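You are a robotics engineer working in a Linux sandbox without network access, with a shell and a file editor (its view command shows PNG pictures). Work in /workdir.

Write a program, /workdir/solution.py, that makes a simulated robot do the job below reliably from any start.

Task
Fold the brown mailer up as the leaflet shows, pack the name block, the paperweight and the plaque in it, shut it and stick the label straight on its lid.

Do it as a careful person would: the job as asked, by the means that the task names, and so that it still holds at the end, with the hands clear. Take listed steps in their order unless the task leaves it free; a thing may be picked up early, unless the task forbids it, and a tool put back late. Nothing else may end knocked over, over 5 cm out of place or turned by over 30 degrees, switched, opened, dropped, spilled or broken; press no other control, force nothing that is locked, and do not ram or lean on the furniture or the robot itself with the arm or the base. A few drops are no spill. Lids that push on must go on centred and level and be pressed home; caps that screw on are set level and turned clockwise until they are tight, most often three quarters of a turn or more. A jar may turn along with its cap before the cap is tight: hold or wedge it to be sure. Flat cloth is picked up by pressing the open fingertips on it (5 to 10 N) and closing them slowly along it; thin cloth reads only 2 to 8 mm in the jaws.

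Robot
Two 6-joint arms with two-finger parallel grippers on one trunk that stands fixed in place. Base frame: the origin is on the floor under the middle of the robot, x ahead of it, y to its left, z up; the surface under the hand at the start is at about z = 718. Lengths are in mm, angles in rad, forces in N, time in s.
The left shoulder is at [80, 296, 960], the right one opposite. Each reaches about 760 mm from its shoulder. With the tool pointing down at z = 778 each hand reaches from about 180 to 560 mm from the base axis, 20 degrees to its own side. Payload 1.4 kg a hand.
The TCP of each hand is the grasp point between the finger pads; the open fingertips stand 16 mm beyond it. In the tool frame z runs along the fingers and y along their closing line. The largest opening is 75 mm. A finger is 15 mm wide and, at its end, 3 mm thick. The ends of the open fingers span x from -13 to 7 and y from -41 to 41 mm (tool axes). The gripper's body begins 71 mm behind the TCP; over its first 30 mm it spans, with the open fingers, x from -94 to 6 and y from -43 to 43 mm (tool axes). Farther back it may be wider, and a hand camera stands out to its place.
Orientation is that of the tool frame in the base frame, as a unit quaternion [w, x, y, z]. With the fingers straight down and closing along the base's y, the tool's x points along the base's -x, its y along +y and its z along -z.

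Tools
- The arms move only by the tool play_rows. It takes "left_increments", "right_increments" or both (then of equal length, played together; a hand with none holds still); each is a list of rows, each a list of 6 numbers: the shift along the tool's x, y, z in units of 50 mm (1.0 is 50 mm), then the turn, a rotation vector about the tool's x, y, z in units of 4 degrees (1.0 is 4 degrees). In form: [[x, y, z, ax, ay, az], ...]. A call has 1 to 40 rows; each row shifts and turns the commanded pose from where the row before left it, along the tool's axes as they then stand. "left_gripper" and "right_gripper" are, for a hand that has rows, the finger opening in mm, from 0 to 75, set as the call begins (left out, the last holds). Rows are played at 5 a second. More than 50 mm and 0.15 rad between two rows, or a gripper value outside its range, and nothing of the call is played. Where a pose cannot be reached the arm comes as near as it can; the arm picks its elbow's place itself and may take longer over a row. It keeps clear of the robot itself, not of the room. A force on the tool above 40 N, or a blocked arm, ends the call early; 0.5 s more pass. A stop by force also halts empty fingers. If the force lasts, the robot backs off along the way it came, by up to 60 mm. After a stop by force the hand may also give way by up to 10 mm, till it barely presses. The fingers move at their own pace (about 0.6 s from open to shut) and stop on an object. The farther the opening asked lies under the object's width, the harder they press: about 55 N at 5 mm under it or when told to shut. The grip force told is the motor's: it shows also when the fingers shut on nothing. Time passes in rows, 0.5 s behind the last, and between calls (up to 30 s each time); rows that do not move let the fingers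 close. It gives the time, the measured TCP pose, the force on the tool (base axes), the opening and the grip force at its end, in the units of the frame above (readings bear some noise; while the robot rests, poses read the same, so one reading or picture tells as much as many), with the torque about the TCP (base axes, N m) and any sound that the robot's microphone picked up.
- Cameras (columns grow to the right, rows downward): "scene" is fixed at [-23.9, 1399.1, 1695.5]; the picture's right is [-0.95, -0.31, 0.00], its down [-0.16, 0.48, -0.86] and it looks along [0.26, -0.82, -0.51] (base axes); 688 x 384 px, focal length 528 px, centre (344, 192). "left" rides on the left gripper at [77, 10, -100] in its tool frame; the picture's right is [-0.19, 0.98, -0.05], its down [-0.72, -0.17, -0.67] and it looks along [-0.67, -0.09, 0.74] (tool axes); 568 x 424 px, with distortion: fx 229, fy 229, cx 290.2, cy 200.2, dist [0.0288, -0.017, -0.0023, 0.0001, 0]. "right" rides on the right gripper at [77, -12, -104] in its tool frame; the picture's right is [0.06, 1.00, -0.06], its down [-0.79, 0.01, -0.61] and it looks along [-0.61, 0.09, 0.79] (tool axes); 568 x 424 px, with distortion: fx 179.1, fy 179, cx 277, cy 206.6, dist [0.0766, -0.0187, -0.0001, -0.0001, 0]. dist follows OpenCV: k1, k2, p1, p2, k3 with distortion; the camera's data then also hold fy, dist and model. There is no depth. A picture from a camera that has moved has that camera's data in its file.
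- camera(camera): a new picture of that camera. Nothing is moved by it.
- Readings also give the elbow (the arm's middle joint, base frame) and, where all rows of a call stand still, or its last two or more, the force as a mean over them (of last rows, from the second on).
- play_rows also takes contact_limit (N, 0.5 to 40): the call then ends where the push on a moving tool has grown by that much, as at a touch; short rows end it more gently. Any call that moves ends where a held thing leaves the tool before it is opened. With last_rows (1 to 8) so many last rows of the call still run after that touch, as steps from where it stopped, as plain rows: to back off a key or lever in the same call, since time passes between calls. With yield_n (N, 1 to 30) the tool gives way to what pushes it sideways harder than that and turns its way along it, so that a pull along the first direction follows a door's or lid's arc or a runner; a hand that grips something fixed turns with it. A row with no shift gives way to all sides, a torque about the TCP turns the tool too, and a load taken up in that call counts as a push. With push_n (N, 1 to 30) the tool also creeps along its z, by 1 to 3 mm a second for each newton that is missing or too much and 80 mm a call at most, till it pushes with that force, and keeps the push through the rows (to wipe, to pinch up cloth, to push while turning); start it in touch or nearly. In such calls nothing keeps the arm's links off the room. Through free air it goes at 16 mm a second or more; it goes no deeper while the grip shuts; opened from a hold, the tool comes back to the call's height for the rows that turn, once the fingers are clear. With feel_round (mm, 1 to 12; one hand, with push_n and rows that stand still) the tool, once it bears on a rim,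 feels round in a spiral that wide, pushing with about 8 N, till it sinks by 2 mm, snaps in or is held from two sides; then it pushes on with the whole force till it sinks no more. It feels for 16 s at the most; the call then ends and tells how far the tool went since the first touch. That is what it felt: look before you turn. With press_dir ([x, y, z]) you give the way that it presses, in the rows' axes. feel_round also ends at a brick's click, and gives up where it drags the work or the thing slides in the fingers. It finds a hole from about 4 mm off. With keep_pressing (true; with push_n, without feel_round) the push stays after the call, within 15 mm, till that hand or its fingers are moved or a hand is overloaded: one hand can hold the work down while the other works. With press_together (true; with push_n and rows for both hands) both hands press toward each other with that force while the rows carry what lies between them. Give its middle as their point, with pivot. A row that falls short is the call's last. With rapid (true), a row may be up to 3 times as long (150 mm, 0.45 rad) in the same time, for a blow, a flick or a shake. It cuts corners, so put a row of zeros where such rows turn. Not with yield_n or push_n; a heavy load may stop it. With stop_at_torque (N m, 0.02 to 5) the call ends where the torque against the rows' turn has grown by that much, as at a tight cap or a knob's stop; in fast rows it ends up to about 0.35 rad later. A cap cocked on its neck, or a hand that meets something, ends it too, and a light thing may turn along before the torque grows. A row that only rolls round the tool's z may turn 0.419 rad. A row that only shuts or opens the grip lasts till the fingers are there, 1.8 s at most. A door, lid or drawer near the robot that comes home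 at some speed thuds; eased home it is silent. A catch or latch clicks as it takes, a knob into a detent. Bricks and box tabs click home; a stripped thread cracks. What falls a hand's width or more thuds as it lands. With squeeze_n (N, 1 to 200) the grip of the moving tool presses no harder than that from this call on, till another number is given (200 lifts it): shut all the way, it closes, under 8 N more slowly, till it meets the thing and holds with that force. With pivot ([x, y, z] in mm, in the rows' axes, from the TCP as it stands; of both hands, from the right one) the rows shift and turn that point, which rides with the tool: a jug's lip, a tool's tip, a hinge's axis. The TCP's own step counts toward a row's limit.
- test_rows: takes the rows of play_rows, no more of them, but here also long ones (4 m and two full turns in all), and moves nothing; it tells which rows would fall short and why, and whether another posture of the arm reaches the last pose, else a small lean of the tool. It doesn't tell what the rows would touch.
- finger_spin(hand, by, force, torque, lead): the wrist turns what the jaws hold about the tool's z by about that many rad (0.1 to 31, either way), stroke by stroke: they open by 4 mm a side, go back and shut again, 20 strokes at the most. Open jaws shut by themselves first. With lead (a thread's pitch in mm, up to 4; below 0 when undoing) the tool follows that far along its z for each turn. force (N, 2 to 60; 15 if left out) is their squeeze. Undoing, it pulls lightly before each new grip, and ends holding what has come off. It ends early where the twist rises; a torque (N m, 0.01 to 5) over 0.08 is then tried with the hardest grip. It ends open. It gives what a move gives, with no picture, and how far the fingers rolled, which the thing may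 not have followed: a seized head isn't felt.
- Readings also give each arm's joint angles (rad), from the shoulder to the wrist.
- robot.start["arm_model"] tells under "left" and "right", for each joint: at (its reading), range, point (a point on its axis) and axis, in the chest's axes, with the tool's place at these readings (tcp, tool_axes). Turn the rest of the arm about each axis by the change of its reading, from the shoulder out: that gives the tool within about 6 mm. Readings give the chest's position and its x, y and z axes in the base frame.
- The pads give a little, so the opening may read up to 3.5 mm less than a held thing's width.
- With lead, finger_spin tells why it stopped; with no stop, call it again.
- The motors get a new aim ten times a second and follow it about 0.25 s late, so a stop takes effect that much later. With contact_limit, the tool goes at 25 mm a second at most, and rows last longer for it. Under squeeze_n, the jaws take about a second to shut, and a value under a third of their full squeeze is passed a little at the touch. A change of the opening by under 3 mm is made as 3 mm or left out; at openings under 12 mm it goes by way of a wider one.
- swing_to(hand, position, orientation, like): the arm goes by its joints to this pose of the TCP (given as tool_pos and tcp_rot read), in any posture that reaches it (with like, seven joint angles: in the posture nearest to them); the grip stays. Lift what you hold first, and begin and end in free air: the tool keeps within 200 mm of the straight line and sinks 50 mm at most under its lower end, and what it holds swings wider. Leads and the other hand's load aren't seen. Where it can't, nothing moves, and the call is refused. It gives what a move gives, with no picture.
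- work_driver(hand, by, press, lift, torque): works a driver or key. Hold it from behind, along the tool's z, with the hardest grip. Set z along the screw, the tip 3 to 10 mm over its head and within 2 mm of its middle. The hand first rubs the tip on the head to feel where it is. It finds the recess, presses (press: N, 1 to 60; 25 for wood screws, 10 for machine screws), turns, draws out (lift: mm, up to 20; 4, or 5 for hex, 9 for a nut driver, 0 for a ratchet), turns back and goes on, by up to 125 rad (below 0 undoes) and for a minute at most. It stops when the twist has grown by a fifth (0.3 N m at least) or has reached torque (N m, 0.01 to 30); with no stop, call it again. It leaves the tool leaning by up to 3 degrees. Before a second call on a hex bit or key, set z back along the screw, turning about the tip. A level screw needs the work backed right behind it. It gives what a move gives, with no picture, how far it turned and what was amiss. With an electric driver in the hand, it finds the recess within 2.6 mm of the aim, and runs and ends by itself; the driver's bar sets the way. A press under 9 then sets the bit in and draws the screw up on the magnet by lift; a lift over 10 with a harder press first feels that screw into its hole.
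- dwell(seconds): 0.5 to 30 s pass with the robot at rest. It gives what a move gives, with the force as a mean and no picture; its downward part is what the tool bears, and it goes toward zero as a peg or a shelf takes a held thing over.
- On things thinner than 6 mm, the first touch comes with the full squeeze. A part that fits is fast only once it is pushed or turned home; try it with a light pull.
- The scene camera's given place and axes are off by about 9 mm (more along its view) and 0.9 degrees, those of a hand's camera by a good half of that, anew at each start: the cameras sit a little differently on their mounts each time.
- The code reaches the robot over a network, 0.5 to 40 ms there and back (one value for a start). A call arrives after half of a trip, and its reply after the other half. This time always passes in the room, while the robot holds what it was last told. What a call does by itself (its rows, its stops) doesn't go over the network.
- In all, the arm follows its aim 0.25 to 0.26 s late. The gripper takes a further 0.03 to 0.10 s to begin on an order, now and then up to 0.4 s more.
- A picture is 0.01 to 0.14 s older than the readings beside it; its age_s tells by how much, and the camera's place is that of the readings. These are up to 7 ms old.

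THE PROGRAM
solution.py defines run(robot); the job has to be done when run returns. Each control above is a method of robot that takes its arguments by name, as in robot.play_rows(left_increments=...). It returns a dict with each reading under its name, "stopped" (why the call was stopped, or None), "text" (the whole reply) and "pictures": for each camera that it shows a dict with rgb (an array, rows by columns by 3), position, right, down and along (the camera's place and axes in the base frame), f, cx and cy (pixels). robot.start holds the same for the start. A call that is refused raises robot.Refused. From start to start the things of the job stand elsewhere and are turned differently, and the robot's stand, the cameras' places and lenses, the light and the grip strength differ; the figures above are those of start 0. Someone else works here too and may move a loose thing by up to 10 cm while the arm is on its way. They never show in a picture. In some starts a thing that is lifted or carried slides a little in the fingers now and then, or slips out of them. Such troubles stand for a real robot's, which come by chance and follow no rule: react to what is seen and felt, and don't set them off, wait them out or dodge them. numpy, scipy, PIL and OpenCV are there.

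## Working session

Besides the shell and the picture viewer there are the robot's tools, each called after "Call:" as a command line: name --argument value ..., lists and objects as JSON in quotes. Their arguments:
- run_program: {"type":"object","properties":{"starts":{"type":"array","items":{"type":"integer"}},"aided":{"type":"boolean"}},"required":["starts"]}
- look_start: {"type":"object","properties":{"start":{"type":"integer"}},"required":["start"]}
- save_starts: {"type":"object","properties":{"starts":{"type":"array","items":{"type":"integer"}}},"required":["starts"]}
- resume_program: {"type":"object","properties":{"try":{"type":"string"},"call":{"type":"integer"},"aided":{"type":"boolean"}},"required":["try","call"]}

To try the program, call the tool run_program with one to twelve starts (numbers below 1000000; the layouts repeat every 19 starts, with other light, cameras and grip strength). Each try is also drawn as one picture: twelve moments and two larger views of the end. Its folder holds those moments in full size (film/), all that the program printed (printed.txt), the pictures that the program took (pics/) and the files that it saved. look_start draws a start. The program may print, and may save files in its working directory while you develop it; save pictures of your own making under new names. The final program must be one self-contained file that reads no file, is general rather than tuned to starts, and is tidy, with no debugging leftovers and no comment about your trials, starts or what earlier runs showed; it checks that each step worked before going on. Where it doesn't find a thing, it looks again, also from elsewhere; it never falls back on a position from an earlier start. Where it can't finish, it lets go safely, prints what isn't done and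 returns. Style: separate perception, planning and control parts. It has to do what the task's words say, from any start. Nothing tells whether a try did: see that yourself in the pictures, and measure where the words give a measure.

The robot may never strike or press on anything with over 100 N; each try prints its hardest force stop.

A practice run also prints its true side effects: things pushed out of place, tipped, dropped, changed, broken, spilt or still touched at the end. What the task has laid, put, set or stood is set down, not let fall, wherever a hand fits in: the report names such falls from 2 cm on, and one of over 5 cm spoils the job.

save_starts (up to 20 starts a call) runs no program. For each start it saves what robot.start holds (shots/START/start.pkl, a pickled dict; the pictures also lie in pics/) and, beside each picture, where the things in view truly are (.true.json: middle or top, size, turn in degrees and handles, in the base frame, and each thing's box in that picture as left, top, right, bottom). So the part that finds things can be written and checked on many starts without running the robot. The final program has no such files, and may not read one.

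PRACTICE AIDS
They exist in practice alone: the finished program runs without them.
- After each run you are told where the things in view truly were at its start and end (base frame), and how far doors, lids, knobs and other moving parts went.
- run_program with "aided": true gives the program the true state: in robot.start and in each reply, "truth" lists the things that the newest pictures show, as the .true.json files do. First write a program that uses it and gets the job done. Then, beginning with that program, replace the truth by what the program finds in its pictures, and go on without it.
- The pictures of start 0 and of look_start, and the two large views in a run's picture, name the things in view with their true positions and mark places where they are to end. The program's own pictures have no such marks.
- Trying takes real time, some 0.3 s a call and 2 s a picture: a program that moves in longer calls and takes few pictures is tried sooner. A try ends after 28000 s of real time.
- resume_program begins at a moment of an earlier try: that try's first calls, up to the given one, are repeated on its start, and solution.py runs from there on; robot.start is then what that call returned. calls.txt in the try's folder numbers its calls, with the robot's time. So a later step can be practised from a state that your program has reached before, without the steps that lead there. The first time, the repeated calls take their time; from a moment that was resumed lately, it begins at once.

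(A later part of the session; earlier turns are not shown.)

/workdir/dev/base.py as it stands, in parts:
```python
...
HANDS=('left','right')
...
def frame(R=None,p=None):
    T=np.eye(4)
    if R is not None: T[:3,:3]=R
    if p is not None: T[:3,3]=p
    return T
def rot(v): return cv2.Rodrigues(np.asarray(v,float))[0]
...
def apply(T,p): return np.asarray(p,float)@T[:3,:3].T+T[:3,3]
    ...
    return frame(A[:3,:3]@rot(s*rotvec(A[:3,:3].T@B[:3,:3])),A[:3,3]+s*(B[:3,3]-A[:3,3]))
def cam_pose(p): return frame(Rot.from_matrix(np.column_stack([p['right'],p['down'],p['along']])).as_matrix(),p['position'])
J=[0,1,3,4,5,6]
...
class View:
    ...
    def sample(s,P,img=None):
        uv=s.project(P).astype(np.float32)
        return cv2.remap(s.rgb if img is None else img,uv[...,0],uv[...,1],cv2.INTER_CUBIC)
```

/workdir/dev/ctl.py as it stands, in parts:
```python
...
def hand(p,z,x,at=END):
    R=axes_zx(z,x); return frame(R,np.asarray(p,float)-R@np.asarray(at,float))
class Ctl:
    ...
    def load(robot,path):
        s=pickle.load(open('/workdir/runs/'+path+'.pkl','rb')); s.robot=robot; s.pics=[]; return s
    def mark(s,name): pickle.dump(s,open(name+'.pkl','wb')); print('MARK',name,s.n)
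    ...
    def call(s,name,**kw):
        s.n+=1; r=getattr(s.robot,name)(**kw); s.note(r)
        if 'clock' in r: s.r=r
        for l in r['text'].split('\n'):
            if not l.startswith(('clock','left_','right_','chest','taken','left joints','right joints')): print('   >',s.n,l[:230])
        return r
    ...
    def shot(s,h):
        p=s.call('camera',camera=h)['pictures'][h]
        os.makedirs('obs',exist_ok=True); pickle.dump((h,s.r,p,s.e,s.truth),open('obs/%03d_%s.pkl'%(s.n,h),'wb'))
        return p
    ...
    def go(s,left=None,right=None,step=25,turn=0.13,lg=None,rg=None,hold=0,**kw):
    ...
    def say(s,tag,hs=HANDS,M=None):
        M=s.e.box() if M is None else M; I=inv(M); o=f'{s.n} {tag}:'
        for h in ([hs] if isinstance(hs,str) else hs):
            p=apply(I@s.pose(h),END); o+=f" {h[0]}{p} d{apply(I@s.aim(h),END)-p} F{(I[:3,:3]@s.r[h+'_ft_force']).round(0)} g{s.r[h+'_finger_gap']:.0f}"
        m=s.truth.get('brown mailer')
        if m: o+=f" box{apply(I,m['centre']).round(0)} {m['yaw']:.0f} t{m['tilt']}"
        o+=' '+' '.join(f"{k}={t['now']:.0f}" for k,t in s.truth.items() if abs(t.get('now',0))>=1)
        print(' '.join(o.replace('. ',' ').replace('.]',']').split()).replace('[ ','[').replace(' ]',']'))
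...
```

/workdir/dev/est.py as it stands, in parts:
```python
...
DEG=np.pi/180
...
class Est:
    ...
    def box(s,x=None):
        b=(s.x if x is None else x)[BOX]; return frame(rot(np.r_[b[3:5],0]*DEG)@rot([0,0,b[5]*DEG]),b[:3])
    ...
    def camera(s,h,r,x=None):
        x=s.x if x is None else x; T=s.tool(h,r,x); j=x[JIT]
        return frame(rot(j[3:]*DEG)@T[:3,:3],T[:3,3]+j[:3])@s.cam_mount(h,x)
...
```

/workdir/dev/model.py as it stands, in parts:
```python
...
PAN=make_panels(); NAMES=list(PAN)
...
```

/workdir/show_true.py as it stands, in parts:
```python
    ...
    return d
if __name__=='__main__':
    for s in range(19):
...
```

Call:
resume_program --try "006_start0" --call 41 --aided true

```text
start 0: the program ran to its end; ended at 56 s after 10 calls; force stops 0; side effects: prize box is still touched; picture: runs/015_start0/film.png
truly, at the start (base frame, mm): brown mailer middle [348.0, 55.0, 719.0], turned -104.0 degrees; name block middle [280.0, 279.0, 727.0], turned -32.0 degrees; brown mailer inside top [352.0, 54.0, 721.0], turned -104.0 degrees; paperweight middle [506.0, 215.0, 726.0], turned 172.0 degrees; plaque middle [595.0, 267.0, 726.0], turned -151.0 degrees; label middle [557.0, -175.0, 793.0], turned -118.0 degrees; brown mailer left front ear middle [298.0, 179.0, 719.0], turned to -0.0 degrees (shut 90.0, open 0.0); brown mailer left inner wall middle [392.0, 226.0, 719.0], turned to 0.0 degrees (shut 90.0, open 0.0); brown mailer left wall top middle [385.0, 197.0, 719.0], turned to 0.0 degrees (shut 90.0, open 0.0); brown mailer left outer wall middle [377.0, 167.0, 719.0], turned to -0.0 degrees (shut 90.0, open 0.0); brown mailer right front ear middle [244.0, -30.0, 719.0], turned to -0.0 degrees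 (shut 90.0, open 0.0); brown mailer right outer wall middle [319.0, -58.0, 719.0], turned to -0.0 degrees (shut 90.0, open 0.0); brown mailer right wall top middle [312.0, -88.0, 719.0], turned to 0.0 degrees (shut 90.0, open 0.0); brown mailer right inner wall middle [304.0, -117.0, 719.0], turned to 0.0 degrees (shut 90.0, open 0.0); brown mailer front wall middle [270.0, 75.0, 719.0], turned to 0.0 degrees (shut 90.0, open 0.0); brown mailer right back ear middle [398.0, -70.0, 719.0], turned to 0.0 degrees (shut 90.0, open 0.0)
truly, at the end (base frame, mm): brown mailer middle [348.0, 55.0, 719.0], turned -104.0 degrees; name block middle [280.0, 279.0, 727.0], turned -32.0 degrees; brown mailer inside top [352.0, 54.0, 721.0], turned -104.0 degrees; paperweight middle [506.0, 215.0, 726.0], turned 172.0 degrees; plaque middle [595.0, 267.0, 726.0], turned -151.0 degrees; label middle [557.0, -175.0, 793.0], turned -118.0 degrees; brown mailer front wall middle [270.0, 75.0, 719.0], turned to 0.0 degrees (shut 90.0, open 0.0); brown mailer back wall middle [427.0, 35.0, 719.0], turned to 0.0 degrees (shut 90.0, open 0.0); brown mailer right outer wall middle [319.0, -57.0, 719.0], turned to 0.0 degrees (shut 90.0, open 0.0); brown mailer left inner wall middle [392.0, 227.0, 720.0], turned to 0.4 degrees (shut 90.0, open 0.0); brown mailer left outer wall middle [377.0, 168.0, 719.0], turned to 0.1 degrees (shut 90.0, open 0.0); brown mailer right front ear middle [244.0, -30.0, 719.0], turned to 0.0 degrees (shut 90.0, open 0.0); brown mailer right back ear middle [398.0, -69.0, 719.0], turned to 0.0 degrees (shut 90.0, open 0.0); brown mailer left wall top middle [385.0, 198.0, 719.0], turned to 0.2 degrees (shut 90.0, open 0.0); brown mailer left front ear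 middle [298.0, 180.0, 719.0], turned to 0.0 degrees (shut 90.0, open 0.0); brown mailer right wall top middle [312.0, -87.0, 719.0], turned to -0.0 degrees (shut 90.0, open 0.0)
truly, parts that move: brown mailer left front ear turns from 90 (shut) to 0 (open) degrees: -0 at the start, -0 to -0 on the way, 0 at the end; brown mailer left inner wall turns from 90 (shut) to 0 (open) degrees: 0 at the start, 0 to 4.6 on the way, 0.4 at the end; brown mailer left wall top turns from 90 (shut) to 0 (open) degrees: 0 at the start, 0 to 5.2 on the way, 0.2 at the end; brown mailer left outer wall turns from 90 (shut) to 0 (open) degrees: -0 at the start, -0 to 7.6 on the way, 0.1 at the end; brown mailer right front ear turns from 90 (shut) to 0 (open) degrees: -0 at the start, -0 to -0 on the way, 0 at the end; brown mailer right outer wall turns from 90 (shut) to 0 (open) degrees: -0 at the start, -0 to -0 on the way, 0 at the end; brown mailer right wall top turns from 90 (shut) to 0 (open) degrees: 0 at the start, 0 to 0 on the way, -0 at the end; brown mailer right inner wall turns from 90 (shut) to 0 (open) degrees: 0 at the start, 0 to 0 on the way, 0 at the end
{'innerL': {'handles': [[397.0, 245.0, 719.0]], 'moves': 'turns', 'axis': [0.97, -0.25, 0.0], 'pivot': [386.0, 200.0, 719.0], 'now': 0.0, 'shut_open': [90.0, 0.0]}, 'topL': {'moves': 'turns', 'axis': [0.97, -0.25, 0.0], 'pivot': [384.0, 194.0, 719.0], 'now': -0.0, 'shut_open': [90.0, 0.0]}, 'front': {'moves': 'turns', 'axis': [0.25, 0.97, 0.0], 'pivot': [296.0, 68.0, 719.0], 'now': 0.0, 'shut_open': [90.0, 0.0]}, 'outerL': {'moves': 'turns', 'axis': [0.97, -0.25, 0.0], 'pivot': [370.0, 141.0, 719.0], 'now': 0.0, 'shut_open': [90.0, 0.0]}}
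43 land: l[-208.5 -0 -1] d[0.6 0 -0.4] F[-1 2 2] g0 box[0 -0 0] -104 t0
44 push: l[-206.2 0.2 -1.2] d[13.3 -0.3 -0.3] F[-6 3 5] g0 box[0 -0 0] -104 t0
45 f15: l[-199.3 -1 24.1] d[9.9 0.9 1.9] F[-3 2 -1] g0 box[0 -0 0] -104 t0 innerL=5 topL=5 outerL=8
46 f25: l[-186.2 -0.7 41.6] d[2.8 0.7 1.1] F[-0 5 -2] g0 box[0 -0 0] -104 t0
47 f35: l[-176.9 -0.3 56] d[2.4 0.3 2.1] F[-1 1 -1] g0 box[0 -0 0] -104 t0
48 f45: l[-165.6 -0.2 69.2] d[2.5 0.2 2.5] F[-0 1 -1] g0 box[0 -0 0] -104 t0
49 f60: l[-145.4 0.8 85.7] d[3.4 -0.8 2.2] F[-0 1 -2] g0 box[0 -0 0] -104 t0
50 off: l[-229.8 0.8 89.7] d[1.8 -0.8 -0.1] F[1 -3 -1] g0 box[0 -0 0] -104 t0
51 10s: box[0 -0 0] -104 t0
MARK a 51
```

```bash
cd /workdir && cat > solution.py <<'E'
import sys; sys.path.insert(0,'/workdir/dev')
from ctl import *
def run(robot):
    c=Ctl.load(robot,'006_start0/a'); M=c.e.box()
    R=lambda p:M@hand(p,[-.3,0.2,-1],[0.3,-1,0])
    c.go(right=R([0,0,-8]))
    for pre,l0,l1,g in [(12,8,8,0),(22,8,8,0),(18,4,35,0),(18,25,45,75)]:
        at=[1,g/2 if g else -3,16]
        L=lambda p,a=l0:M@hand(p,[np.sin(a*DEG),0,-np.cos(a*DEG)],[0,-1,0],at)
        c.go(left=[L([-212,0,30]),L([-207,0,10]),L([-206,0,3]),L([-205,0,-1])],lg=g)
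        c.go(left=L([-202+pre,0,-1]),step=4); c.say('push','left')
        P=lambda f:L([-88+pre-114*np.cos(f*DEG),0,114*np.sin(f*DEG)],l0+(l1-l0)*min(1,f/25))
        c.go(left=[P(f) for f in np.linspace(0,35,9)[1:]]); c.say('f35','left')
        c.shot('left')
        if c.truth['outerL']['now']>10: break
        c.go(left=L([-225,0,70]))
    for i in range(3): c.call('dwell',seconds=2); c.say('2s','left')
    c.mark('a')
    c.go(left=L([-225,0,70])); c.say('off','left'); c.call('dwell',seconds=10); c.say('10s',[])
E
```

```text
(no output)
```

Call:
resume_program --try "006_start0" --call 41 --aided true

```text
start 0: the program ran to its end; ended at 80 s after 25 calls; force stops 0; side effects: prize box is still touched; picture: runs/016_start0/film.png
truly, at the start (base frame, mm): brown mailer middle [348.0, 55.0, 719.0], turned -104.0 degrees; name block middle [280.0, 279.0, 727.0], turned -32.0 degrees; brown mailer inside top [352.0, 54.0, 721.0], turned -104.0 degrees; paperweight middle [506.0, 215.0, 726.0], turned 172.0 degrees; plaque middle [595.0, 267.0, 726.0], turned -151.0 degrees; label middle [557.0, -175.0, 793.0], turned -118.0 degrees; brown mailer left front ear middle [298.0, 179.0, 719.0], turned to -0.0 degrees (shut 90.0, open 0.0); brown mailer left inner wall middle [392.0, 226.0, 719.0], turned to 0.0 degrees (shut 90.0, open 0.0); brown mailer left wall top middle [385.0, 197.0, 719.0], turned to 0.0 degrees (shut 90.0, open 0.0); brown mailer left outer wall middle [377.0, 167.0, 719.0], turned to -0.0 degrees (shut 90.0, open 0.0); brown mailer right front ear middle [244.0, -30.0, 719.0], turned to -0.0 degrees (shut 90.0, open 0.0); brown mailer right outer wall middle [319.0, -58.0, 719.0], turned to -0.0 degrees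 (shut 90.0, open 0.0); brown mailer right wall top middle [312.0, -88.0, 719.0], turned to 0.0 degrees (shut 90.0, open 0.0); brown mailer right inner wall middle [304.0, -117.0, 719.0], turned to 0.0 degrees (shut 90.0, open 0.0); brown mailer front wall middle [270.0, 75.0, 719.0], turned to 0.0 degrees (shut 90.0, open 0.0); brown mailer right back ear middle [398.0, -70.0, 719.0], turned to 0.0 degrees (shut 90.0, open 0.0)
truly, at the end (base frame, mm): brown mailer middle [348.0, 55.0, 719.0], turned -104.0 degrees; name block middle [280.0, 279.0, 727.0], turned -32.0 degrees; brown mailer inside top [352.0, 54.0, 721.0], turned -104.0 degrees; paperweight middle [506.0, 215.0, 726.0], turned 172.0 degrees; plaque middle [595.0, 267.0, 726.0], turned -151.0 degrees; label middle [557.0, -175.0, 793.0], turned -118.0 degrees; brown mailer front wall middle [270.0, 76.0, 719.0], turned to 0.0 degrees (shut 90.0, open 0.0); brown mailer left inner wall middle [392.0, 224.0, 738.0], turned to 1.8 degrees (shut 90.0, open 0.0); brown mailer back wall middle [427.0, 35.0, 719.0], turned to 0.0 degrees (shut 90.0, open 0.0); brown mailer left wall top middle [385.0, 197.0, 727.0], turned to 12.4 degrees (shut 90.0, open 0.0); brown mailer right outer wall middle [319.0, -57.0, 719.0], turned to 0.0 degrees (shut 90.0, open 0.0); brown mailer left outer wall middle [377.0, 168.0, 723.0], turned to 7.1 degrees (shut 90.0, open 0.0); brown mailer right front ear middle [244.0, -30.0, 719.0], turned to 0.0 degrees (shut 90.0, open 0.0); brown mailer right back ear middle [398.0, -69.0, 719.0], turned to 0.0 degrees (shut 90.0, open 0.0); brown mailer left front ear middle [298.0, 180.0, 719.0], turned to 0.0 degrees (shut 90.0, open 0.0); brown mailer left back ear middle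 [452.0, 141.0, 719.0], turned to 0.0 degrees (shut 90.0, open 0.0)
truly, parts that move: brown mailer left front ear turns from 90 (shut) to 0 (open) degrees: -0 at the start, -0 to -0 on the way, 0 at the end; brown mailer left inner wall turns from 90 (shut) to 0 (open) degrees: 0 at the start, -0.4 to 15.6 on the way, 1.8 at the end; brown mailer left wall top turns from 90 (shut) to 0 (open) degrees: 0 at the start, -0.6 to 34.5 on the way, 12.4 at the end; brown mailer left outer wall turns from 90 (shut) to 0 (open) degrees: -0 at the start, -0 to 22.4 on the way, 7.1 at the end; brown mailer right front ear turns from 90 (shut) to 0 (open) degrees: -0 at the start, -0 to -0 on the way, 0 at the end; brown mailer right outer wall turns from 90 (shut) to 0 (open) degrees: -0 at the start, -0 to -0 on the way, 0 at the end; brown mailer right wall top turns from 90 (shut) to 0 (open) degrees: 0 at the start, 0 to 0 on the way, -0 at the end; brown mailer right inner wall turns from 90 (shut) to 0 (open) degrees: 0 at the start, 0 to 0 on the way, 0 at the end
44 push: l[-206.2 0.2 -1.2] d[13.3 -0.3 -0.3] F[-6 3 5] g0 box[0 -0 0] -104 t0
45 f35: l[-173.3 -1.3 62.1] d[1 1.3 2.9] F[-0 -2 -1] g0 box[0 -0 0] -104 t0
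49 push: l[-201.4 -0.3 -1.3] d[18.5 0 -0.3] F[-7 4 6] g0 box[0 -0 0] -104 t0
50 f35: l[-165.5 -0.8 63.2] d[3.1 0.8 1.7] F[-1 -0 -1] g0 box[0 -0 0] -104 t0 outerL=1
54 push: l[-202.1 -0.9 -0.9] d[15.2 0.7 -0.4] F[-6 4 1] g0 box[0 -0 0] -104 t0
55 f35: l[-173.8 -1.8 59.1] d[8.1 1.7 4.5] F[-4 1 -1] g0 box[0 -0 0] -104 t0 innerL=16 topL=34 outerL=10
59 push: l[-162.6 -0.9 13.5] d[12.7 0.9 1.2] F[-7 3 9] g75 box[0 -0 0] -104 t0 topL=11
60 f35: l[-141.6 -0.8 87] d[4.8 0.8 4.9] F[-3 3 -2] g75 box[0 -0 0] -104 t0 innerL=8 topL=24 outerL=22
62 2s: l[-141.6 -0.8 86.8] d[4.8 0.8 5.1] F[-2 3 -3] g75 box[0 -0 0] -104 t0 innerL=8 topL=24 outerL=22
63 2s: l[-141.6 -0.8 86.8] d[4.8 0.8 5.1] F[-3 2 -2] g75 box[0 -0 0] -104 t0 innerL=8 topL=24 outerL=22
64 2s: l[-141.6 -0.8 86.9] d[4.8 0.8 5] F[-3 3 -1] g75 box[0 -0 0] -104 t0 innerL=8 topL=24 outerL=22
MARK a 64
65 off: l[-190.5 -2 87.1] d[-0.5 2.1 -1.3] F[-1 5 -1] g75 box[0 -0 0] -104 t0 innerL=2 topL=12 outerL=7
66 10s: box[0 -0 0] -104 t0 innerL=2 topL=12 outerL=7
```

```bash
cd /workdir && cat > solution.py <<'E'
import sys; sys.path.insert(0,'/workdir/dev')
from ctl import *
def run(robot):
    c=Ctl.load(robot,'016_start0/a'); M=c.e.box()
    L=lambda p,a:M@hand(p,[np.sin(a*DEG),0,-np.cos(a*DEG)],[0,-1,0],[1,-3,16])
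    c.go(left=[L([-230,0,110],45),L([-240,0,70],45)]); c.go(lg=0,hold=3)
    c.go(left=[L([-215,0,10],50),L([-190,0,10],50),L([-170,0,20],50)]); c.say('under','left')
    P=lambda f,a,r=48:L([-88-r*np.cos(f*DEG)-1.5*np.sin(f*DEG),0,r*np.sin(f*DEG)],a)
    for f,a in ((35,55),(50,55),(70,45),(90,35),(105,30)):
        c.go(left=P(f,a),step=8); c.say('f%d'%f,'left')
    c.shot('scene'); c.shot('right')
    c.go(left=P(50,55),step=10); c.say('off','left'); c.call('dwell',seconds=10); c.say('10s',[])
    c.go(left=[P(80,40),P(105,30)],step=8); c.say('again','left'); c.call('dwell',seconds=10)
    c.go(left=P(50,55),step=10); c.say('off','left'); c.call('dwell',seconds=30); c.say('30s',[])
    c.mark('a')
E
```

```text
(no output)
```

Call:
resume_program --try "016_start0" --call 64 --aided true

```text
start 0: the program ran to its end; ended at 136 s after 16 calls; force stops 0; side effects: prize box is still touched; picture: runs/017_start0/film.png
truly, at the start (base frame, mm): brown mailer middle [348.0, 55.0, 719.0], turned -104.0 degrees; name block middle [280.0, 279.0, 727.0], turned -32.0 degrees; brown mailer inside top [352.0, 54.0, 721.0], turned -104.0 degrees; paperweight middle [506.0, 215.0, 726.0], turned 172.0 degrees; plaque middle [595.0, 267.0, 726.0], turned -151.0 degrees; label middle [557.0, -175.0, 793.0], turned -118.0 degrees; brown mailer left front ear middle [298.0, 179.0, 719.0], turned to -0.0 degrees (shut 90.0, open 0.0); brown mailer left inner wall middle [392.0, 226.0, 719.0], turned to 0.0 degrees (shut 90.0, open 0.0); brown mailer left wall top middle [385.0, 197.0, 719.0], turned to 0.0 degrees (shut 90.0, open 0.0); brown mailer left outer wall middle [377.0, 167.0, 719.0], turned to -0.0 degrees (shut 90.0, open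 0.0); brown mailer right front ear middle [244.0, -30.0, 719.0], turned to -0.0 degrees (shut 90.0, open 0.0); brown mailer right outer wall middle [319.0, -58.0, 719.0], turned to -0.0 degrees (shut 90.0, open 0.0); brown mailer right wall top middle [312.0, -88.0, 719.0], turned to 0.0 degrees (shut 90.0, open 0.0); brown mailer right inner wall middle [304.0, -117.0, 719.0], turned to 0.0 degrees (shut 90.0, open 0.0); brown mailer front wall middle [270.0, 75.0, 719.0], turned to 0.0 degrees (shut 90.0, open 0.0); brown mailer right back ear middle [398.0, -70.0, 719.0], turned to 0.0 degrees (shut 90.0, open 0.0)
truly, at the end (base frame, mm): brown mailer middle [349.0, 56.0, 719.0], turned -104.0 degrees; name block middle [280.0, 279.0, 727.0], turned -32.0 degrees; brown mailer inside top [352.0, 55.0, 721.0], turned -104.0 degrees; paperweight middle [506.0, 215.0, 726.0], turned 172.0 degrees; plaque middle [595.0, 267.0, 726.0], turned -151.0 degrees; label middle [557.0, -175.0, 793.0], turned -118.0 degrees; brown mailer left wall top middle [379.0, 173.0, 768.0], turned to 13.6 degrees (shut 90.0, open 0.0); brown mailer left inner wall middle [381.0, 182.0, 797.0], turned to 2.7 degrees (shut 90.0, open 0.0); brown mailer left outer wall middle [374.0, 157.0, 742.0], turned to 55.8 degrees (shut 90.0, open 0.0); brown mailer front wall middle [270.0, 76.0, 719.0], turned to 0.0 degrees (shut 90.0, open 0.0); brown mailer back wall middle [427.0, 36.0, 719.0], turned to 0.0 degrees (shut 90.0, open 0.0); brown mailer left front ear middle [298.0, 181.0, 719.0], turned to 0.0 degrees (shut 90.0, open 0.0); brown mailer left back ear middle [453.0, 141.0, 719.0], turned to 0.0 degrees (shut 90.0, open 0.0); brown mailer right outer wall middle [320.0,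 -56.0, 719.0], turned to 0.0 degrees (shut 90.0, open 0.0); brown mailer right front ear middle [244.0, -29.0, 719.0], turned to -0.0 degrees (shut 90.0, open 0.0); brown mailer right back ear middle [399.0, -69.0, 719.0], turned to 0.0 degrees (shut 90.0, open 0.0)
truly, parts that move: brown mailer left front ear turns from 90 (shut) to 0 (open) degrees: -0 at the start, -0 to -0 on the way, 0 at the end; brown mailer left inner wall turns from 90 (shut) to 0 (open) degrees: 0 at the start, -0.4 to 15.6 on the way, 2.7 at the end; brown mailer left wall top turns from 90 (shut) to 0 (open) degrees: 0 at the start, -0.6 to 34.5 on the way, 13.6 at the end; brown mailer left outer wall turns from 90 (shut) to 0 (open) degrees: -0 at the start, -0 to 98.4 on the way, 55.8 at the end; brown mailer right front ear turns from 90 (shut) to 0 (open) degrees: -0 at the start, -0 to -0 on the way, -0 at the end; brown mailer right outer wall turns from 90 (shut) to 0 (open) degrees: -0 at the start, -0 to -0 on the way, 0 at the end; brown mailer right wall top turns from 90 (shut) to 0 (open) degrees: 0 at the start, 0 to 0 on the way, -0 at the end; brown mailer right inner wall turns from 90 (shut) to 0 (open) degrees: 0 at the start, 0 to 0 on the way, 0 at the end
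67 under: l[-174.5 -2.7 15.5] d[2.6 2.7 2.1] F[-4 5 -2] g0 box[0 -0 0] -104 t0 innerL=4 topL=16 outerL=13
68 f35: l[-134.9 -1.2 20.3] d[5 1.2 4.8] F[-3 -1 1] g0 box[0 -0 0] -104 t0 topL=22 innerL=6 outerL=27
69 f50: l[-127.7 -1.6 27.1] d[6.1 1.6 7.3] F[-5 3 -2] g0 box[0 -0 0] -104 t0 topL=15 innerL=3 outerL=37
70 f70: l[-112.6 -1.4 39.4] d[4.7 1.4 3.6] F[-3 4 -2] g0 box[0 -0 0] -104 t0 topL=14 innerL=3 outerL=60
71 f90: l[-94.7 -1.4 43.8] d[2.8 1.4 2.4] F[-3 4 -3] g0 box[0 -0 0] -104 t0 topL=14 outerL=83 innerL=3
72 f105: l[-83.4 -1.8 43.7] d[3.8 1.8 1.2] F[-2 -2 -1] g0 box[0 -0 0] -104 t0 topL=14 outerL=98 innerL=3
75 off: l[-123 0.3 33.9] d[1.3 -0.3 0.4] F[2 -3 2] g0 box[0 -0 0] -104 t0 topL=14 innerL=3 outerL=47
76 10s: box[-1 -0 0] -104 t0 topL=14 innerL=3 outerL=47
77 again: l[-83.8 0.2 42.8] d[4.2 -0.2 2.1] F[-1 4 -2] g0 box[-1 -0 0] -104 t0 topL=14 outerL=98 innerL=3
79 off: l[-122.4 -1.2 33.9] d[0.7 1.2 0.5] F[2 -3 1] g0 box[-1 -0 0] -104 t0 topL=14 innerL=3 outerL=56
80 30s: box[-1 1 0] -104 t0 topL=14 innerL=3 outerL=56
MARK a 80
```

```bash
cd /workdir && cat > solution.py <<'E'
import sys,time; sys.path.insert(0,'/workdir/dev')
from ctl import *
def run(robot):
    c=Ctl.load(robot,'017_start0/a'); M=c.e.box()
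    L=lambda p,a:M@hand(p,[np.sin(a*DEG),0,-np.cos(a*DEG)],[0,-1,0],[1,-3,16])
    P=lambda f,a,r=48:L([-88-r*np.cos(f*DEG)-1.5*np.sin(f*DEG),0,r*np.sin(f*DEG)-1.5*np.cos(f*DEG)],a)
    for n in (1,1,3):
        c.go(left=[P(80,40),P(105,30)],step=8); c.say('again',[]); t=time.time()
        for i in range(n): c.call('dwell',seconds=30)
        c.go(left=P(50,55),step=10); c.say('off %.1f'%(time.time()-t),[])
    R=lambda p:M@hand(p,[-.6,0.2,-1],[0.3,-1,0])
    c.go(right=[R([0,0,15]),R([60,0,15]),R([60,0,-5])])
    c.mark('a')
    for f in (120,135,150,165):
        c.go(left=[P(g,max(10,40-(g-80)*.4)) for g in range(75,f+1,15)],step=8); c.say('f%d'%f,'left')
        c.go(left=[P(g,max(10,40-(g-80)*.4)) for g in range(f,59,-15)],step=15); c.say('off',[])
    c.call('dwell',seconds=30); c.say('30s',[])
E
```

```text
(no output)
```

Call:
resume_program --try "017_start0" --call 80 --aided true

```text
start 0: the program ran to its end; ended at 351 s after 21 calls; force stops 0; side effects: prize box is still touched; picture: runs/018_start0/film.png
truly, at the start (base frame, mm): brown mailer middle [348.0, 55.0, 719.0], turned -104.0 degrees; name block middle [280.0, 279.0, 727.0], turned -32.0 degrees; brown mailer inside top [352.0, 54.0, 721.0], turned -104.0 degrees; paperweight middle [506.0, 215.0, 726.0], turned 172.0 degrees; plaque middle [595.0, 267.0, 726.0], turned -151.0 degrees; label middle [557.0, -175.0, 793.0], turned -118.0 degrees; brown mailer left front ear middle [298.0, 179.0, 719.0], turned to -0.0 degrees (shut 90.0, open 0.0); brown mailer left inner wall middle [392.0, 226.0, 719.0], turned to 0.0 degrees (shut 90.0, open 0.0); brown mailer left wall top middle [385.0, 197.0, 719.0], turned to 0.0 degrees (shut 90.0, open 0.0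); brown mailer left outer wall middle [377.0, 167.0, 719.0], turned to -0.0 degrees (shut 90.0, open 0.0); brown mailer right front ear middle [244.0, -30.0, 719.0], turned to -0.0 degrees (shut 90.0, open 0.0); brown mailer right outer wall middle [319.0, -58.0, 719.0], turned to -0.0 degrees (shut 90.0, open 0.0); brown mailer right wall top middle [312.0, -88.0, 719.0], turned to 0.0 degrees (shut 90.0, open 0.0); brown mailer right inner wall middle [304.0, -117.0, 719.0], turned to 0.0 degrees (shut 90.0, open 0.0); brown mailer front wall middle [270.0, 75.0, 719.0], turned to 0.0 degrees (shut 90.0, open 0.0); brown mailer right back ear middle [398.0, -70.0, 719.0], turned to 0.0 degrees (shut 90.0, open 0.0)
truly, at the end (base frame, mm): brown mailer middle [352.0, 64.0, 719.0], turned -105.0 degrees; name block middle [280.0, 279.0, 727.0], turned -32.0 degrees; brown mailer inside top [356.0, 63.0, 721.0], turned -105.0 degrees; paperweight middle [506.0, 215.0, 726.0], turned 172.0 degrees; plaque middle [595.0, 267.0, 726.0], turned -151.0 degrees; label middle [557.0, -175.0, 793.0], turned -118.0 degrees; brown mailer left wall top middle [376.0, 159.0, 777.0], turned to 13.5 degrees (shut 90.0, open 0.0); brown mailer left outer wall middle [375.0, 154.0, 747.0], turned to 79.8 degrees (shut 90.0, open 0.0); brown mailer right outer wall middle [323.0, -48.0, 719.0], turned to 0.0 degrees (shut 90.0, open 0.0); brown mailer left inner wall middle [376.0, 156.0, 807.0], turned to 2.7 degrees (shut 90.0, open 0.0); brown mailer right wall top middle [315.0, -78.0, 719.0], turned to -0.0 degrees (shut 90.0, open 0.0); brown mailer right front ear middle [248.0, -21.0, 719.0], turned to 0.0 degrees (shut 90.0, open 0.0); brown mailer right back ear middle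 [402.0, -61.0, 719.0], turned to 0.0 degrees (shut 90.0, open 0.0); brown mailer left front ear middle [302.0, 189.0, 719.0], turned to 0.0 degrees (shut 90.0, open 0.0); brown mailer left back ear middle [456.0, 149.0, 719.0], turned to 0.0 degrees (shut 90.0, open 0.0); brown mailer right inner wall middle [307.0, -108.0, 719.0], turned to -0.0 degrees (shut 90.0, open 0.0)
truly, parts that move: brown mailer left front ear turns from 90 (shut) to 0 (open) degrees: -0 at the start, -0 to -0 on the way, 0 at the end; brown mailer left inner wall turns from 90 (shut) to 0 (open) degrees: 0 at the start, 0 to 7.8 on the way, 2.7 at the end; brown mailer left wall top turns from 90 (shut) to 0 (open) degrees: 0 at the start, 0 to 24.1 on the way, 13.5 at the end; brown mailer left outer wall turns from 90 (shut) to 0 (open) degrees: -0 at the start, -0 to 142.7 on the way, 79.8 at the end; brown mailer right front ear turns from 90 (shut) to 0 (open) degrees: -0 at the start, -0 to -0 on the way, 0 at the end; brown mailer right outer wall turns from 90 (shut) to 0 (open) degrees: -0 at the start, -0 to -0 on the way, 0 at the end; brown mailer right wall top turns from 90 (shut) to 0 (open) degrees: 0 at the start, 0 to 0 on the way, -0 at the end; brown mailer right inner wall turns from 90 (shut) to 0 (open) degrees: 0 at the start, 0 to 0 on the way, -0 at the end
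81 again: box[-1 1 0] -104 t0 topL=14 outerL=101 innerL=3
83 off 50.7: box[-1 1 0] -104 t0 topL=14 outerL=58 innerL=3
84 again: box[-1 1 0] -104 t0 topL=14 outerL=102 innerL=3
86 off 45.1: box[-1 1 0] -104 t0 topL=14 innerL=3 outerL=59
87 again: box[-1 1 0] -104 t0 topL=14 outerL=101 innerL=3
91 off 134.5: box[-2 0 0] -105 t0 topL=14 outerL=59 innerL=3
MARK a 92
93 f120: l[-71.3 -1.8 40] d[3.3 1.8 1.1] F[-1 3 -1] g0 box[-9 2 0] -105 t0 topL=14 outerL=124 innerL=3
94 off: box[-9 2 0] -105 t0 topL=14 outerL=64 innerL=3
95 f135: l[-61.9 -1.6 33.9] d[3.9 1.6 0.1] F[-1 -2 2] g0 box[-9 2 0] -105 t0 topL=14 outerL=137 innerL=3
96 off: box[-9 2 0] -105 t0 topL=14 outerL=70 innerL=3
97 f150: l[-57.4 -1.4 30.2] d[7.4 1.4 -5.6] F[-8 -0 16] g0 box[-9 2 0] -105 t0 topL=14 outerL=142 innerL=3
98 off: box[-10 2 0] -105 t0 topL=14 outerL=76 innerL=3
99 f165: l[-56.8 -6.5 25.9] d[12.1 6.4 -12.8] F[-9 2 30] g0 box[-10 2 0] -105 t0 topL=14 outerL=143 innerL=3
100 off: box[-10 2 0] -105 t0 topL=14 outerL=80 innerL=3
101 30s: box[-10 2 0] -105 t0 topL=14 outerL=80 innerL=3
```

```bash
cd /workdir && ls runs runs/017_start0 runs/017_start0/pics runs/017_start0/film; for d in runs/00[1-5]*; do echo $d $(ls $d/pics | wc -l); done; cat mont.py crop.py
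```

```text
runs:
002_start0
003_start0
005_start0
006_start0
007_start0
008_start0
009_start0
010_start0
011_start0
012_start0
013_start0
014_start0
015_start0
016_start0
017_start0
018_start0

runs/017_start0:
a.pkl
calls.txt
film
film.png
obs
pics
printed.txt
solution.py

runs/017_start0/film:
00_34s.png
01_41s.png
02_48s.png
03_54s.png
04_61s.png
05_66s.png
06_78s.png
07_80s.png
08_92s.png
09_104s.png
10_136s.png
11_136s.png

runs/017_start0/pics:
089_scene.json
089_scene.png
090_right.json
090_right.png
runs/002_start0 8
runs/003_start0 44
runs/005_start0 174
import sys,glob
from PIL import Image,ImageDraw
# mont.py cols scale rot180 files...
c=int(sys.argv[1]);sc=float(sys.argv[2]);ro=int(sys.argv[3]);fs=sys.argv[4:]
ims=[Image.open(f).convert('RGB') for f in fs]
w=int(max(i.width for i in ims)*sc);h=int(max(i.height for i in ims)*sc)
o=Image.new('RGB',(c*w,-(-len(ims)//c)*h))
for k,(i,f) in enumerate(zip(ims,fs)):
    if ro and 'scene' not in f: i=i.rotate(180)
    i=i.resize((int(i.width*sc),int(i.height*sc)),Image.LANCZOS)
    ImageDraw.Draw(i).text((2,2),f.split('/')[-1][:-4],fill=(255,0,0))
    o.paste(i,((k%c)*w,(k//c)*h))
o.save('/workdir/v/a.png')
import sys
from PIL import Image,ImageDraw
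# crop.py cols scale x0,y0,x1,y1 files...
c=int(sys.argv[1]);sc=float(sys.argv[2]);b=tuple(map(int,sys.argv[3].split(',')));fs=sys.argv[4:]
w=int((b[2]-b[0])*sc);h=int((b[3]-b[1])*sc)
o=Image.new('RGB',(c*w,-(-len(fs)//c)*h))
for k,f in enumerate(fs):
    i=Image.open(f).convert('RGB').crop(b).resize((w,h),Image.BICUBIC)
    if 'left' in f or 'right' in f: i=i.rotate(180)
    ImageDraw.Draw(i).text((2,2),f.split('/')[-1][:-4],fill=(255,0,0))
    o.paste(i,((k%c)*w,(k//c)*h))
o.save('/workdir/v/a.png')
```

View /workdir/runs/018_start0/film.png

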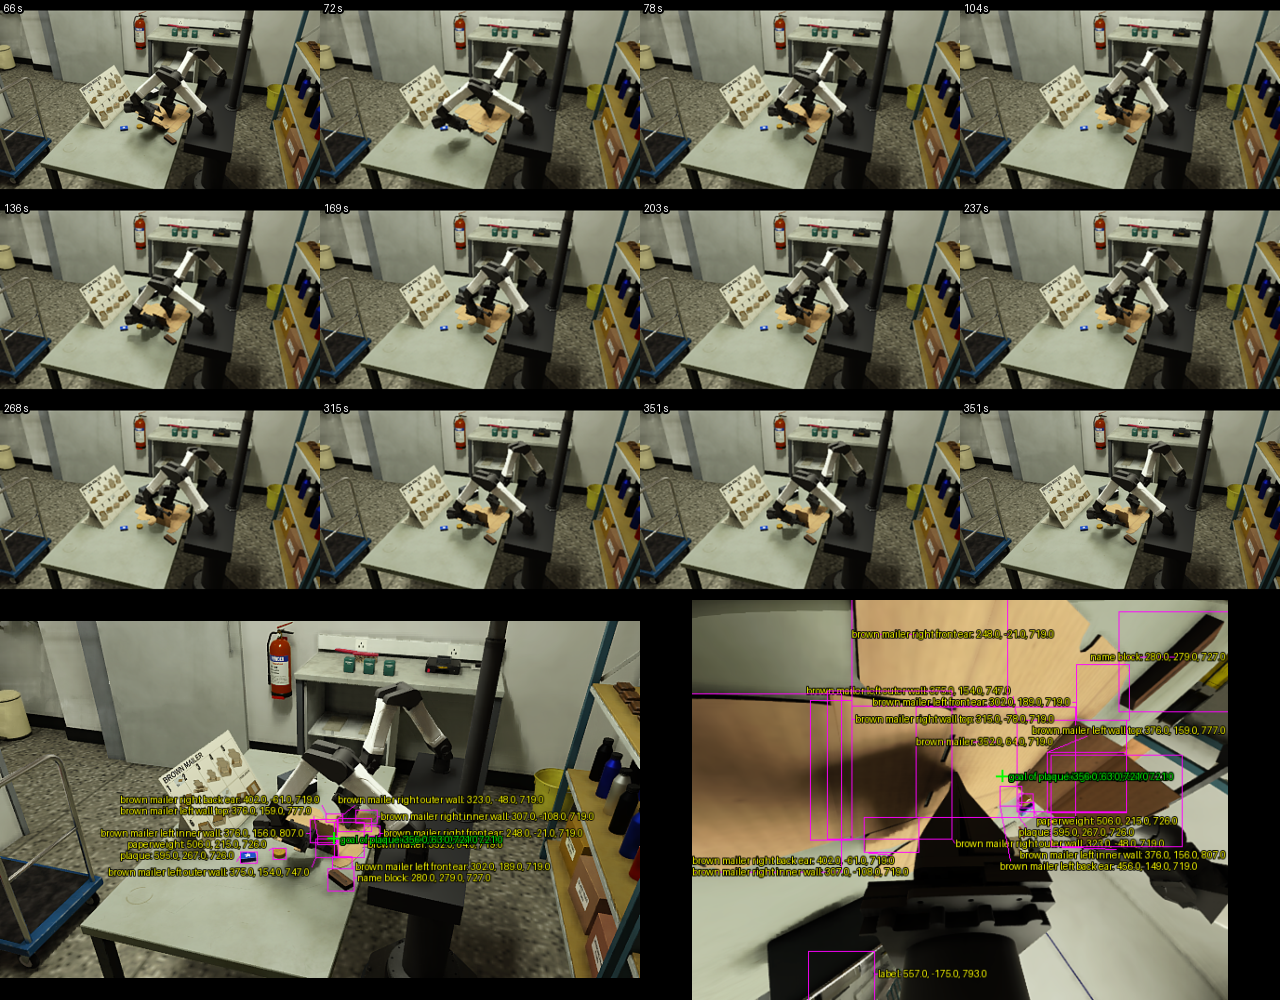

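```bash
cd /workdir && cat runs/005_start0/solution.py | head -60; ls runs/005_start0 runs/005_start0/pics | grep -v json | tr '\n' ' '
```

```text
import sys,pickle; sys.path.insert(0,'/workdir/dev')
from base import *
def run(robot):
    b=Bot(robot); log=[]; rng=np.random.default_rng(0)
    def shot(c,tag=''):
        r=robot.camera(camera=c); log.append((c,b.r,r,tag,dict(b.cmd)))
    D=axes_zx([0,0,-1],[-1,0,0])
    home={'left':frame(D,[300,400,950]),'right':frame(D,[300,-400,950])}
    b.go(**home,lg=0,rg=0)
    for h,sg in (('left',1),('right',-1)):
        K=Kin(robot.start,h); n=0
        while n<30:
            p=rng.uniform([250,-100,770],[520,200,930]); az=np.arctan2(p[1]-sg*300,p[0]-60)
            R=rot([0,0,az])@rot([rng.uniform(-.6,.6),rng.uniform(-.7,.3),0])@rot([0,0,rng.uniform(-1.5,1.5)])@D
            T=frame(R,p)
            q=np.array(b.r[h+'_joint angles'])[J]; ok=True
            for s in np.linspace(0,1,12):
                q,e=K.ik(blend(b.cmd[h],T,s),q); ok&=e<1 and (np.abs(q[:,None]-K.rng).min()>0.08)
            if not ok or apply(T,[80,0,-100])[0]<190: continue
            b.go(**{h:[T,T,T]},step=35,turn=.14); shot(h,'cal'); n+=1
            if np.linalg.norm(b.pose(h)[:3,3]-p)>8: print('off',h,n); b.cmd[h]=b.pose(h)
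        b.go(**{h:home[h]})
    # gripper portraits: right hand is looked at by the left camera
    b.go(left=frame(axes_zx([0.5,-1,-.35],[0,0,-1]),[380,60,900]))
    for g in (0,75):
        for a in (-45,0,35,70,110,145):
            T=frame(rot([0,0,np.radians(a)])@D,[400,-70,790])
            b.go(right=[T]*4,rg=g,lg=75); shot('left','portrait'); shot('right','own')
    pickle.dump((robot.start,log),open('log.pkl','wb'))
runs/005_start0: calls.txt film film.png log.pkl pics printed.txt solution.py  runs/005_start0/pics: 000_left.png 000_right.png 000_scene.png 004_left.png 006_left.png 008_left.png 011_left.png 013_left.png 016_left.png 018_left.png 021_left.png 023_left.png 025_left.png 028_left.png 030_left.png 033_left.png 035_left.png 038_left.png 040_left.png 043_left.png 045_left.png 048_left.png 050_left.png 053_left.png 055_left.png 058_left.png 060_left.png 062_left.png 065_left.png 067_left.png 070_left.png 072_left.png 075_left.png 079_right.png 081_right.png 084_right.png 086_right.png 088_right.png 091_right.png 093_right.png 095_right.png 098_right.png 100_right.png 102_right.png 105_right.png 107_right.png 109_right.png 112_right.png 114_right.png 116_right.png 119_right.png 121_right.png 123_right.png 125_right.png 128_right.png 130_right.png 132_right.png 134_right.png 137_right.png 139_right.png 141_right.png 143_right.png 146_right.png 151_left.png 152_right.png 154_left.png 155_right.png 157_left.png 158_right.png 160_left.png 161_right.png 163_left.png 164_right.png 167_left.png 168_right.png 170_left.png 171_right.png 173_left.png 174_right.png 176_left.png 177_right.png 179_left.png 180_right.png 182_left.png 183_right.png 185_left.png 186_right.png 
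```

```bash
cd /workdir && P=runs/005_start0/pics; python crop.py 3 1.2 110,20,470,400 $P/154_left.png $P/160_left.png $P/163_left.png $P/173_left.png $P/179_left.png $P/182_left.png
```

```text
(no output)
```

View /workdir/v/a.png

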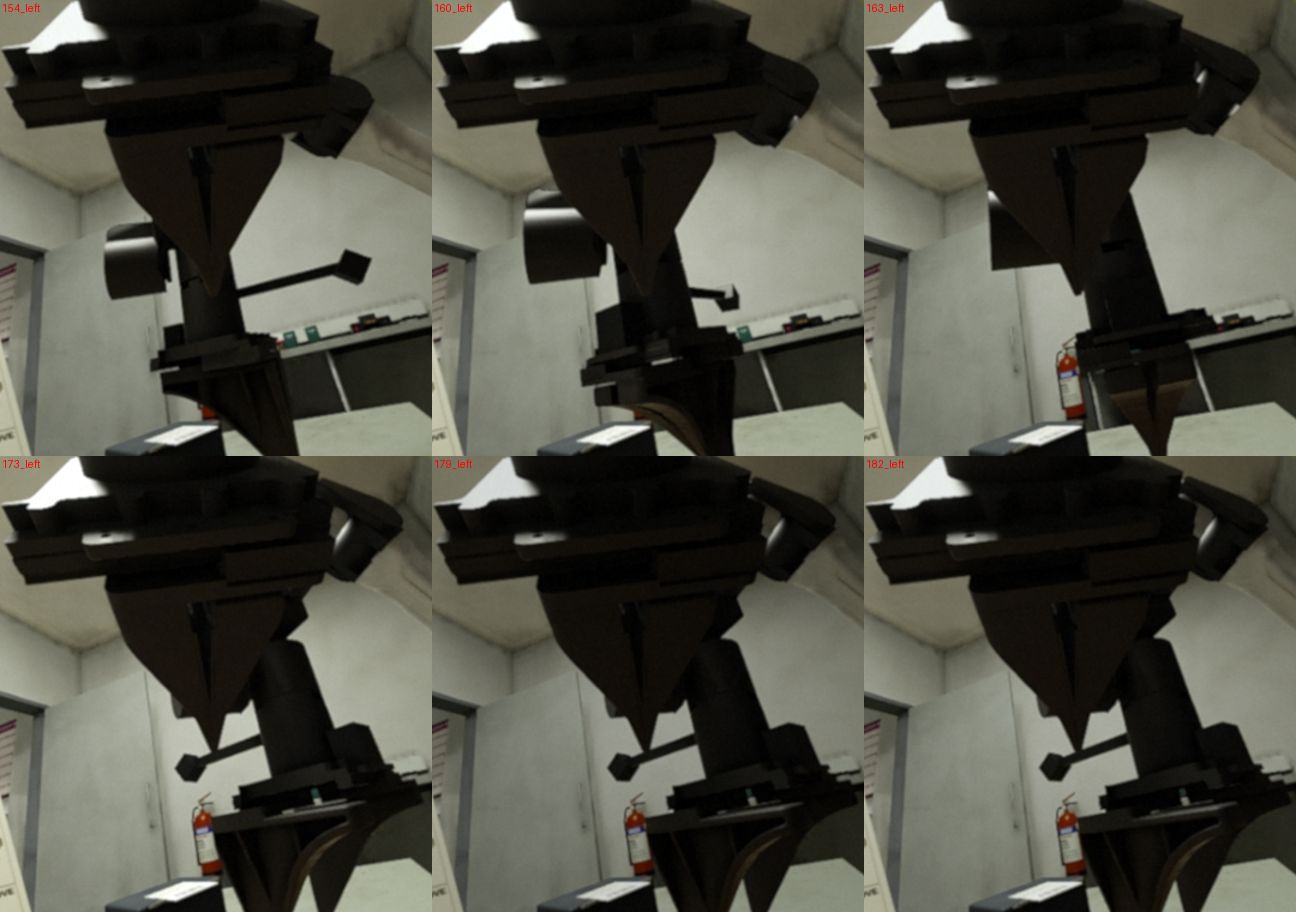

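```bash
cd /workdir && cat show_true.py; cat > dev/maps.py <<'E'
import sys,pickle,json,glob; sys.path.insert(0,'/workdir/dev')
from model import *
def things(s):
    T={}
    for f in glob.glob(f'/workdir/shots/{s}/pics/*.true.json'):
        d=json.load(open(f)); d=d if isinstance(d,list) else d.get('things',d)
        for t in d: T[t['name']]=t
    return T
if __name__=='__main__':
    ims=[]
    for s in range(19):
        st=pickle.load(open(f'/workdir/shots/{s}/start.pkl','rb')); T=things(s); m=T['brown mailer']; z=m['centre'][2]
        X,Y=np.meshgrid(np.arange(800,50,-3.5),np.arange(600,-520,-3.5),indexing='ij'); P=np.dstack([X,Y,0*X+z])
        im=View(st['pictures']['scene']).sample(P)
        for h in HANDS:
            a=View(st['pictures'][h]).sample(P); k=(a.mean(-1)>70)&(np.linalg.norm(P-st['pictures'][h]['position'],axis=-1)<520); im[k]=a[k]
        px=lambda p:(int((600-p[1])/3.5),int((800-p[0])/3.5))
        M=frame(rot([0,0,-np.pi/2]),[350,0,0])
        for n in NAMES: cv2.polylines(im,[np.array([px(p) for p in apply(M,np.c_[PAN[n][3],np.zeros(len(PAN[n][3]))])])],True,(0,0,255),1)
        for n,t in T.items():
            if not n.startswith('brown') and 'centre' in t: cv2.circle(im,px(t['centre']),7,(255,0,0),1)
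        cv2.putText(im,str(s),(2,14),0,.5,(255,0,0),2); ims.append(im)
    ims.append(0*im)
    cv2.imwrite('/workdir/v/a.png',np.vstack([np.hstack(ims[i:i+4]) for i in range(0,20,4)])[...,::-1])
E
python dev/maps.py
```

```text
import json,sys,glob
def things(s):
    d={}
    for f in sorted(glob.glob(f'shots/{s}/pics/*.true.json')):
        for t in json.load(open(f))['things']:
            d[t['name']]=t
    return d
if __name__=='__main__':
    for s in range(19):
        d=things(s)
        print(s)
        for n in ['brown mailer','name block','paperweight','plaque','label']:
            if n in d: print('   ',n,d[n]['centre'],d[n]['size'],d[n]['yaw'],d[n]['tilt'])
        print('    other',[n.replace('brown mailer ','') for n in d if n not in ['brown mailer','name block','paperweight','plaque','label'] and 'wall' not in n and 'ear' not in n])
```

View /workdir/v/a.png

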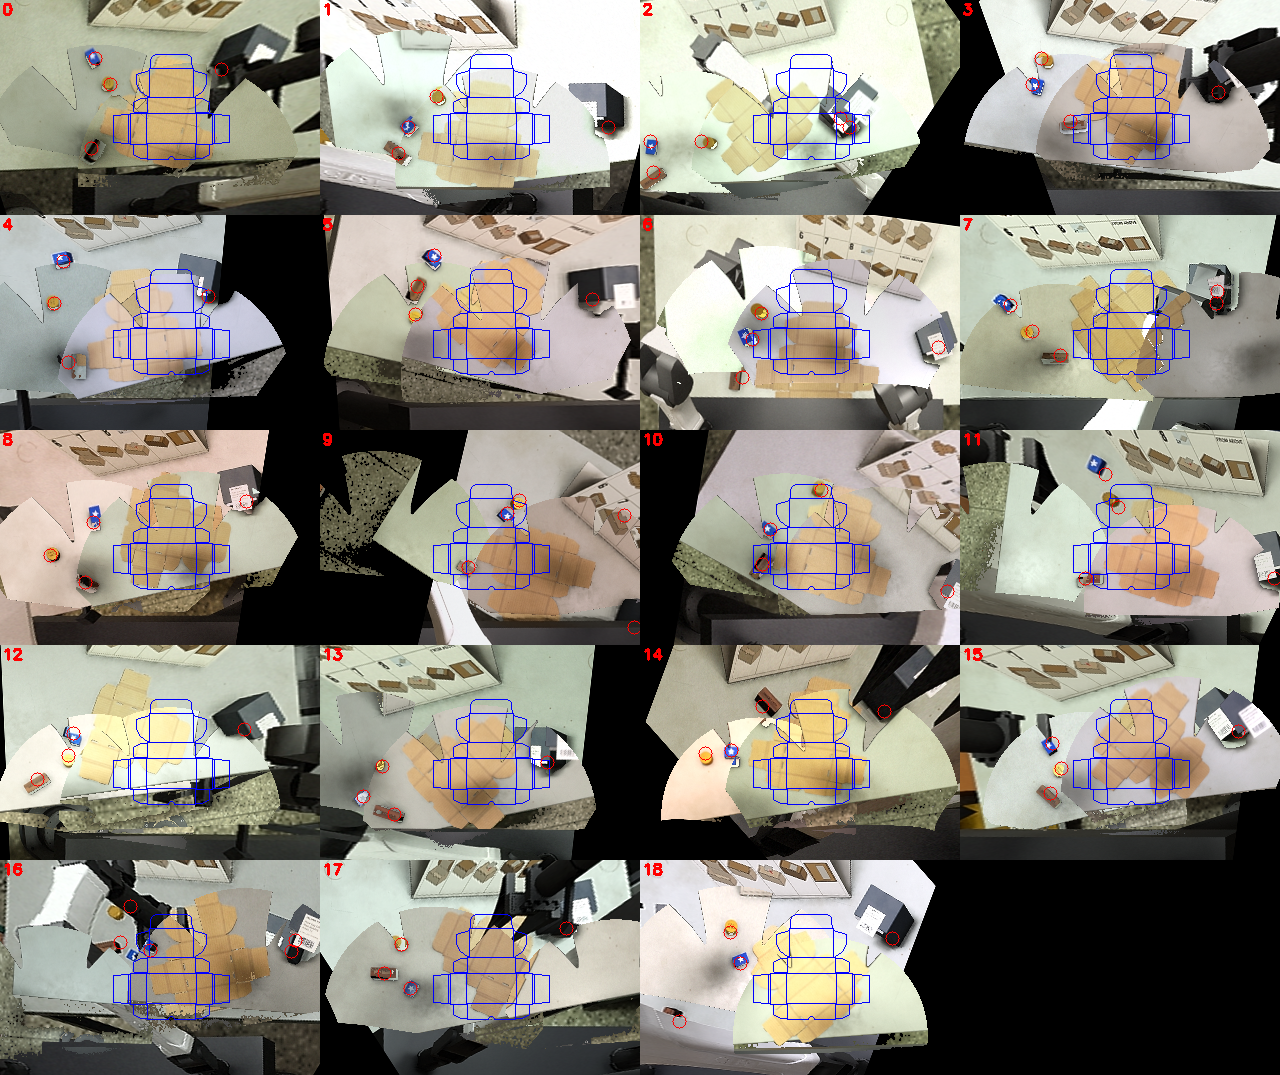

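```bash
cd /workdir && cat > solution.py <<'E'
import time
def run(robot):
    t=time.time(); robot.dwell(seconds=15); t1=time.time()
    robot.play_rows(left_increments=[[0,0,-.02,0,0,0]]*40); t2=time.time(); robot.camera(camera='left')
    print(round(t%10000),round(t1-t,1),round(t2-t1,1),round(time.time()-t2,1))
E
```

```text
(no output)
```

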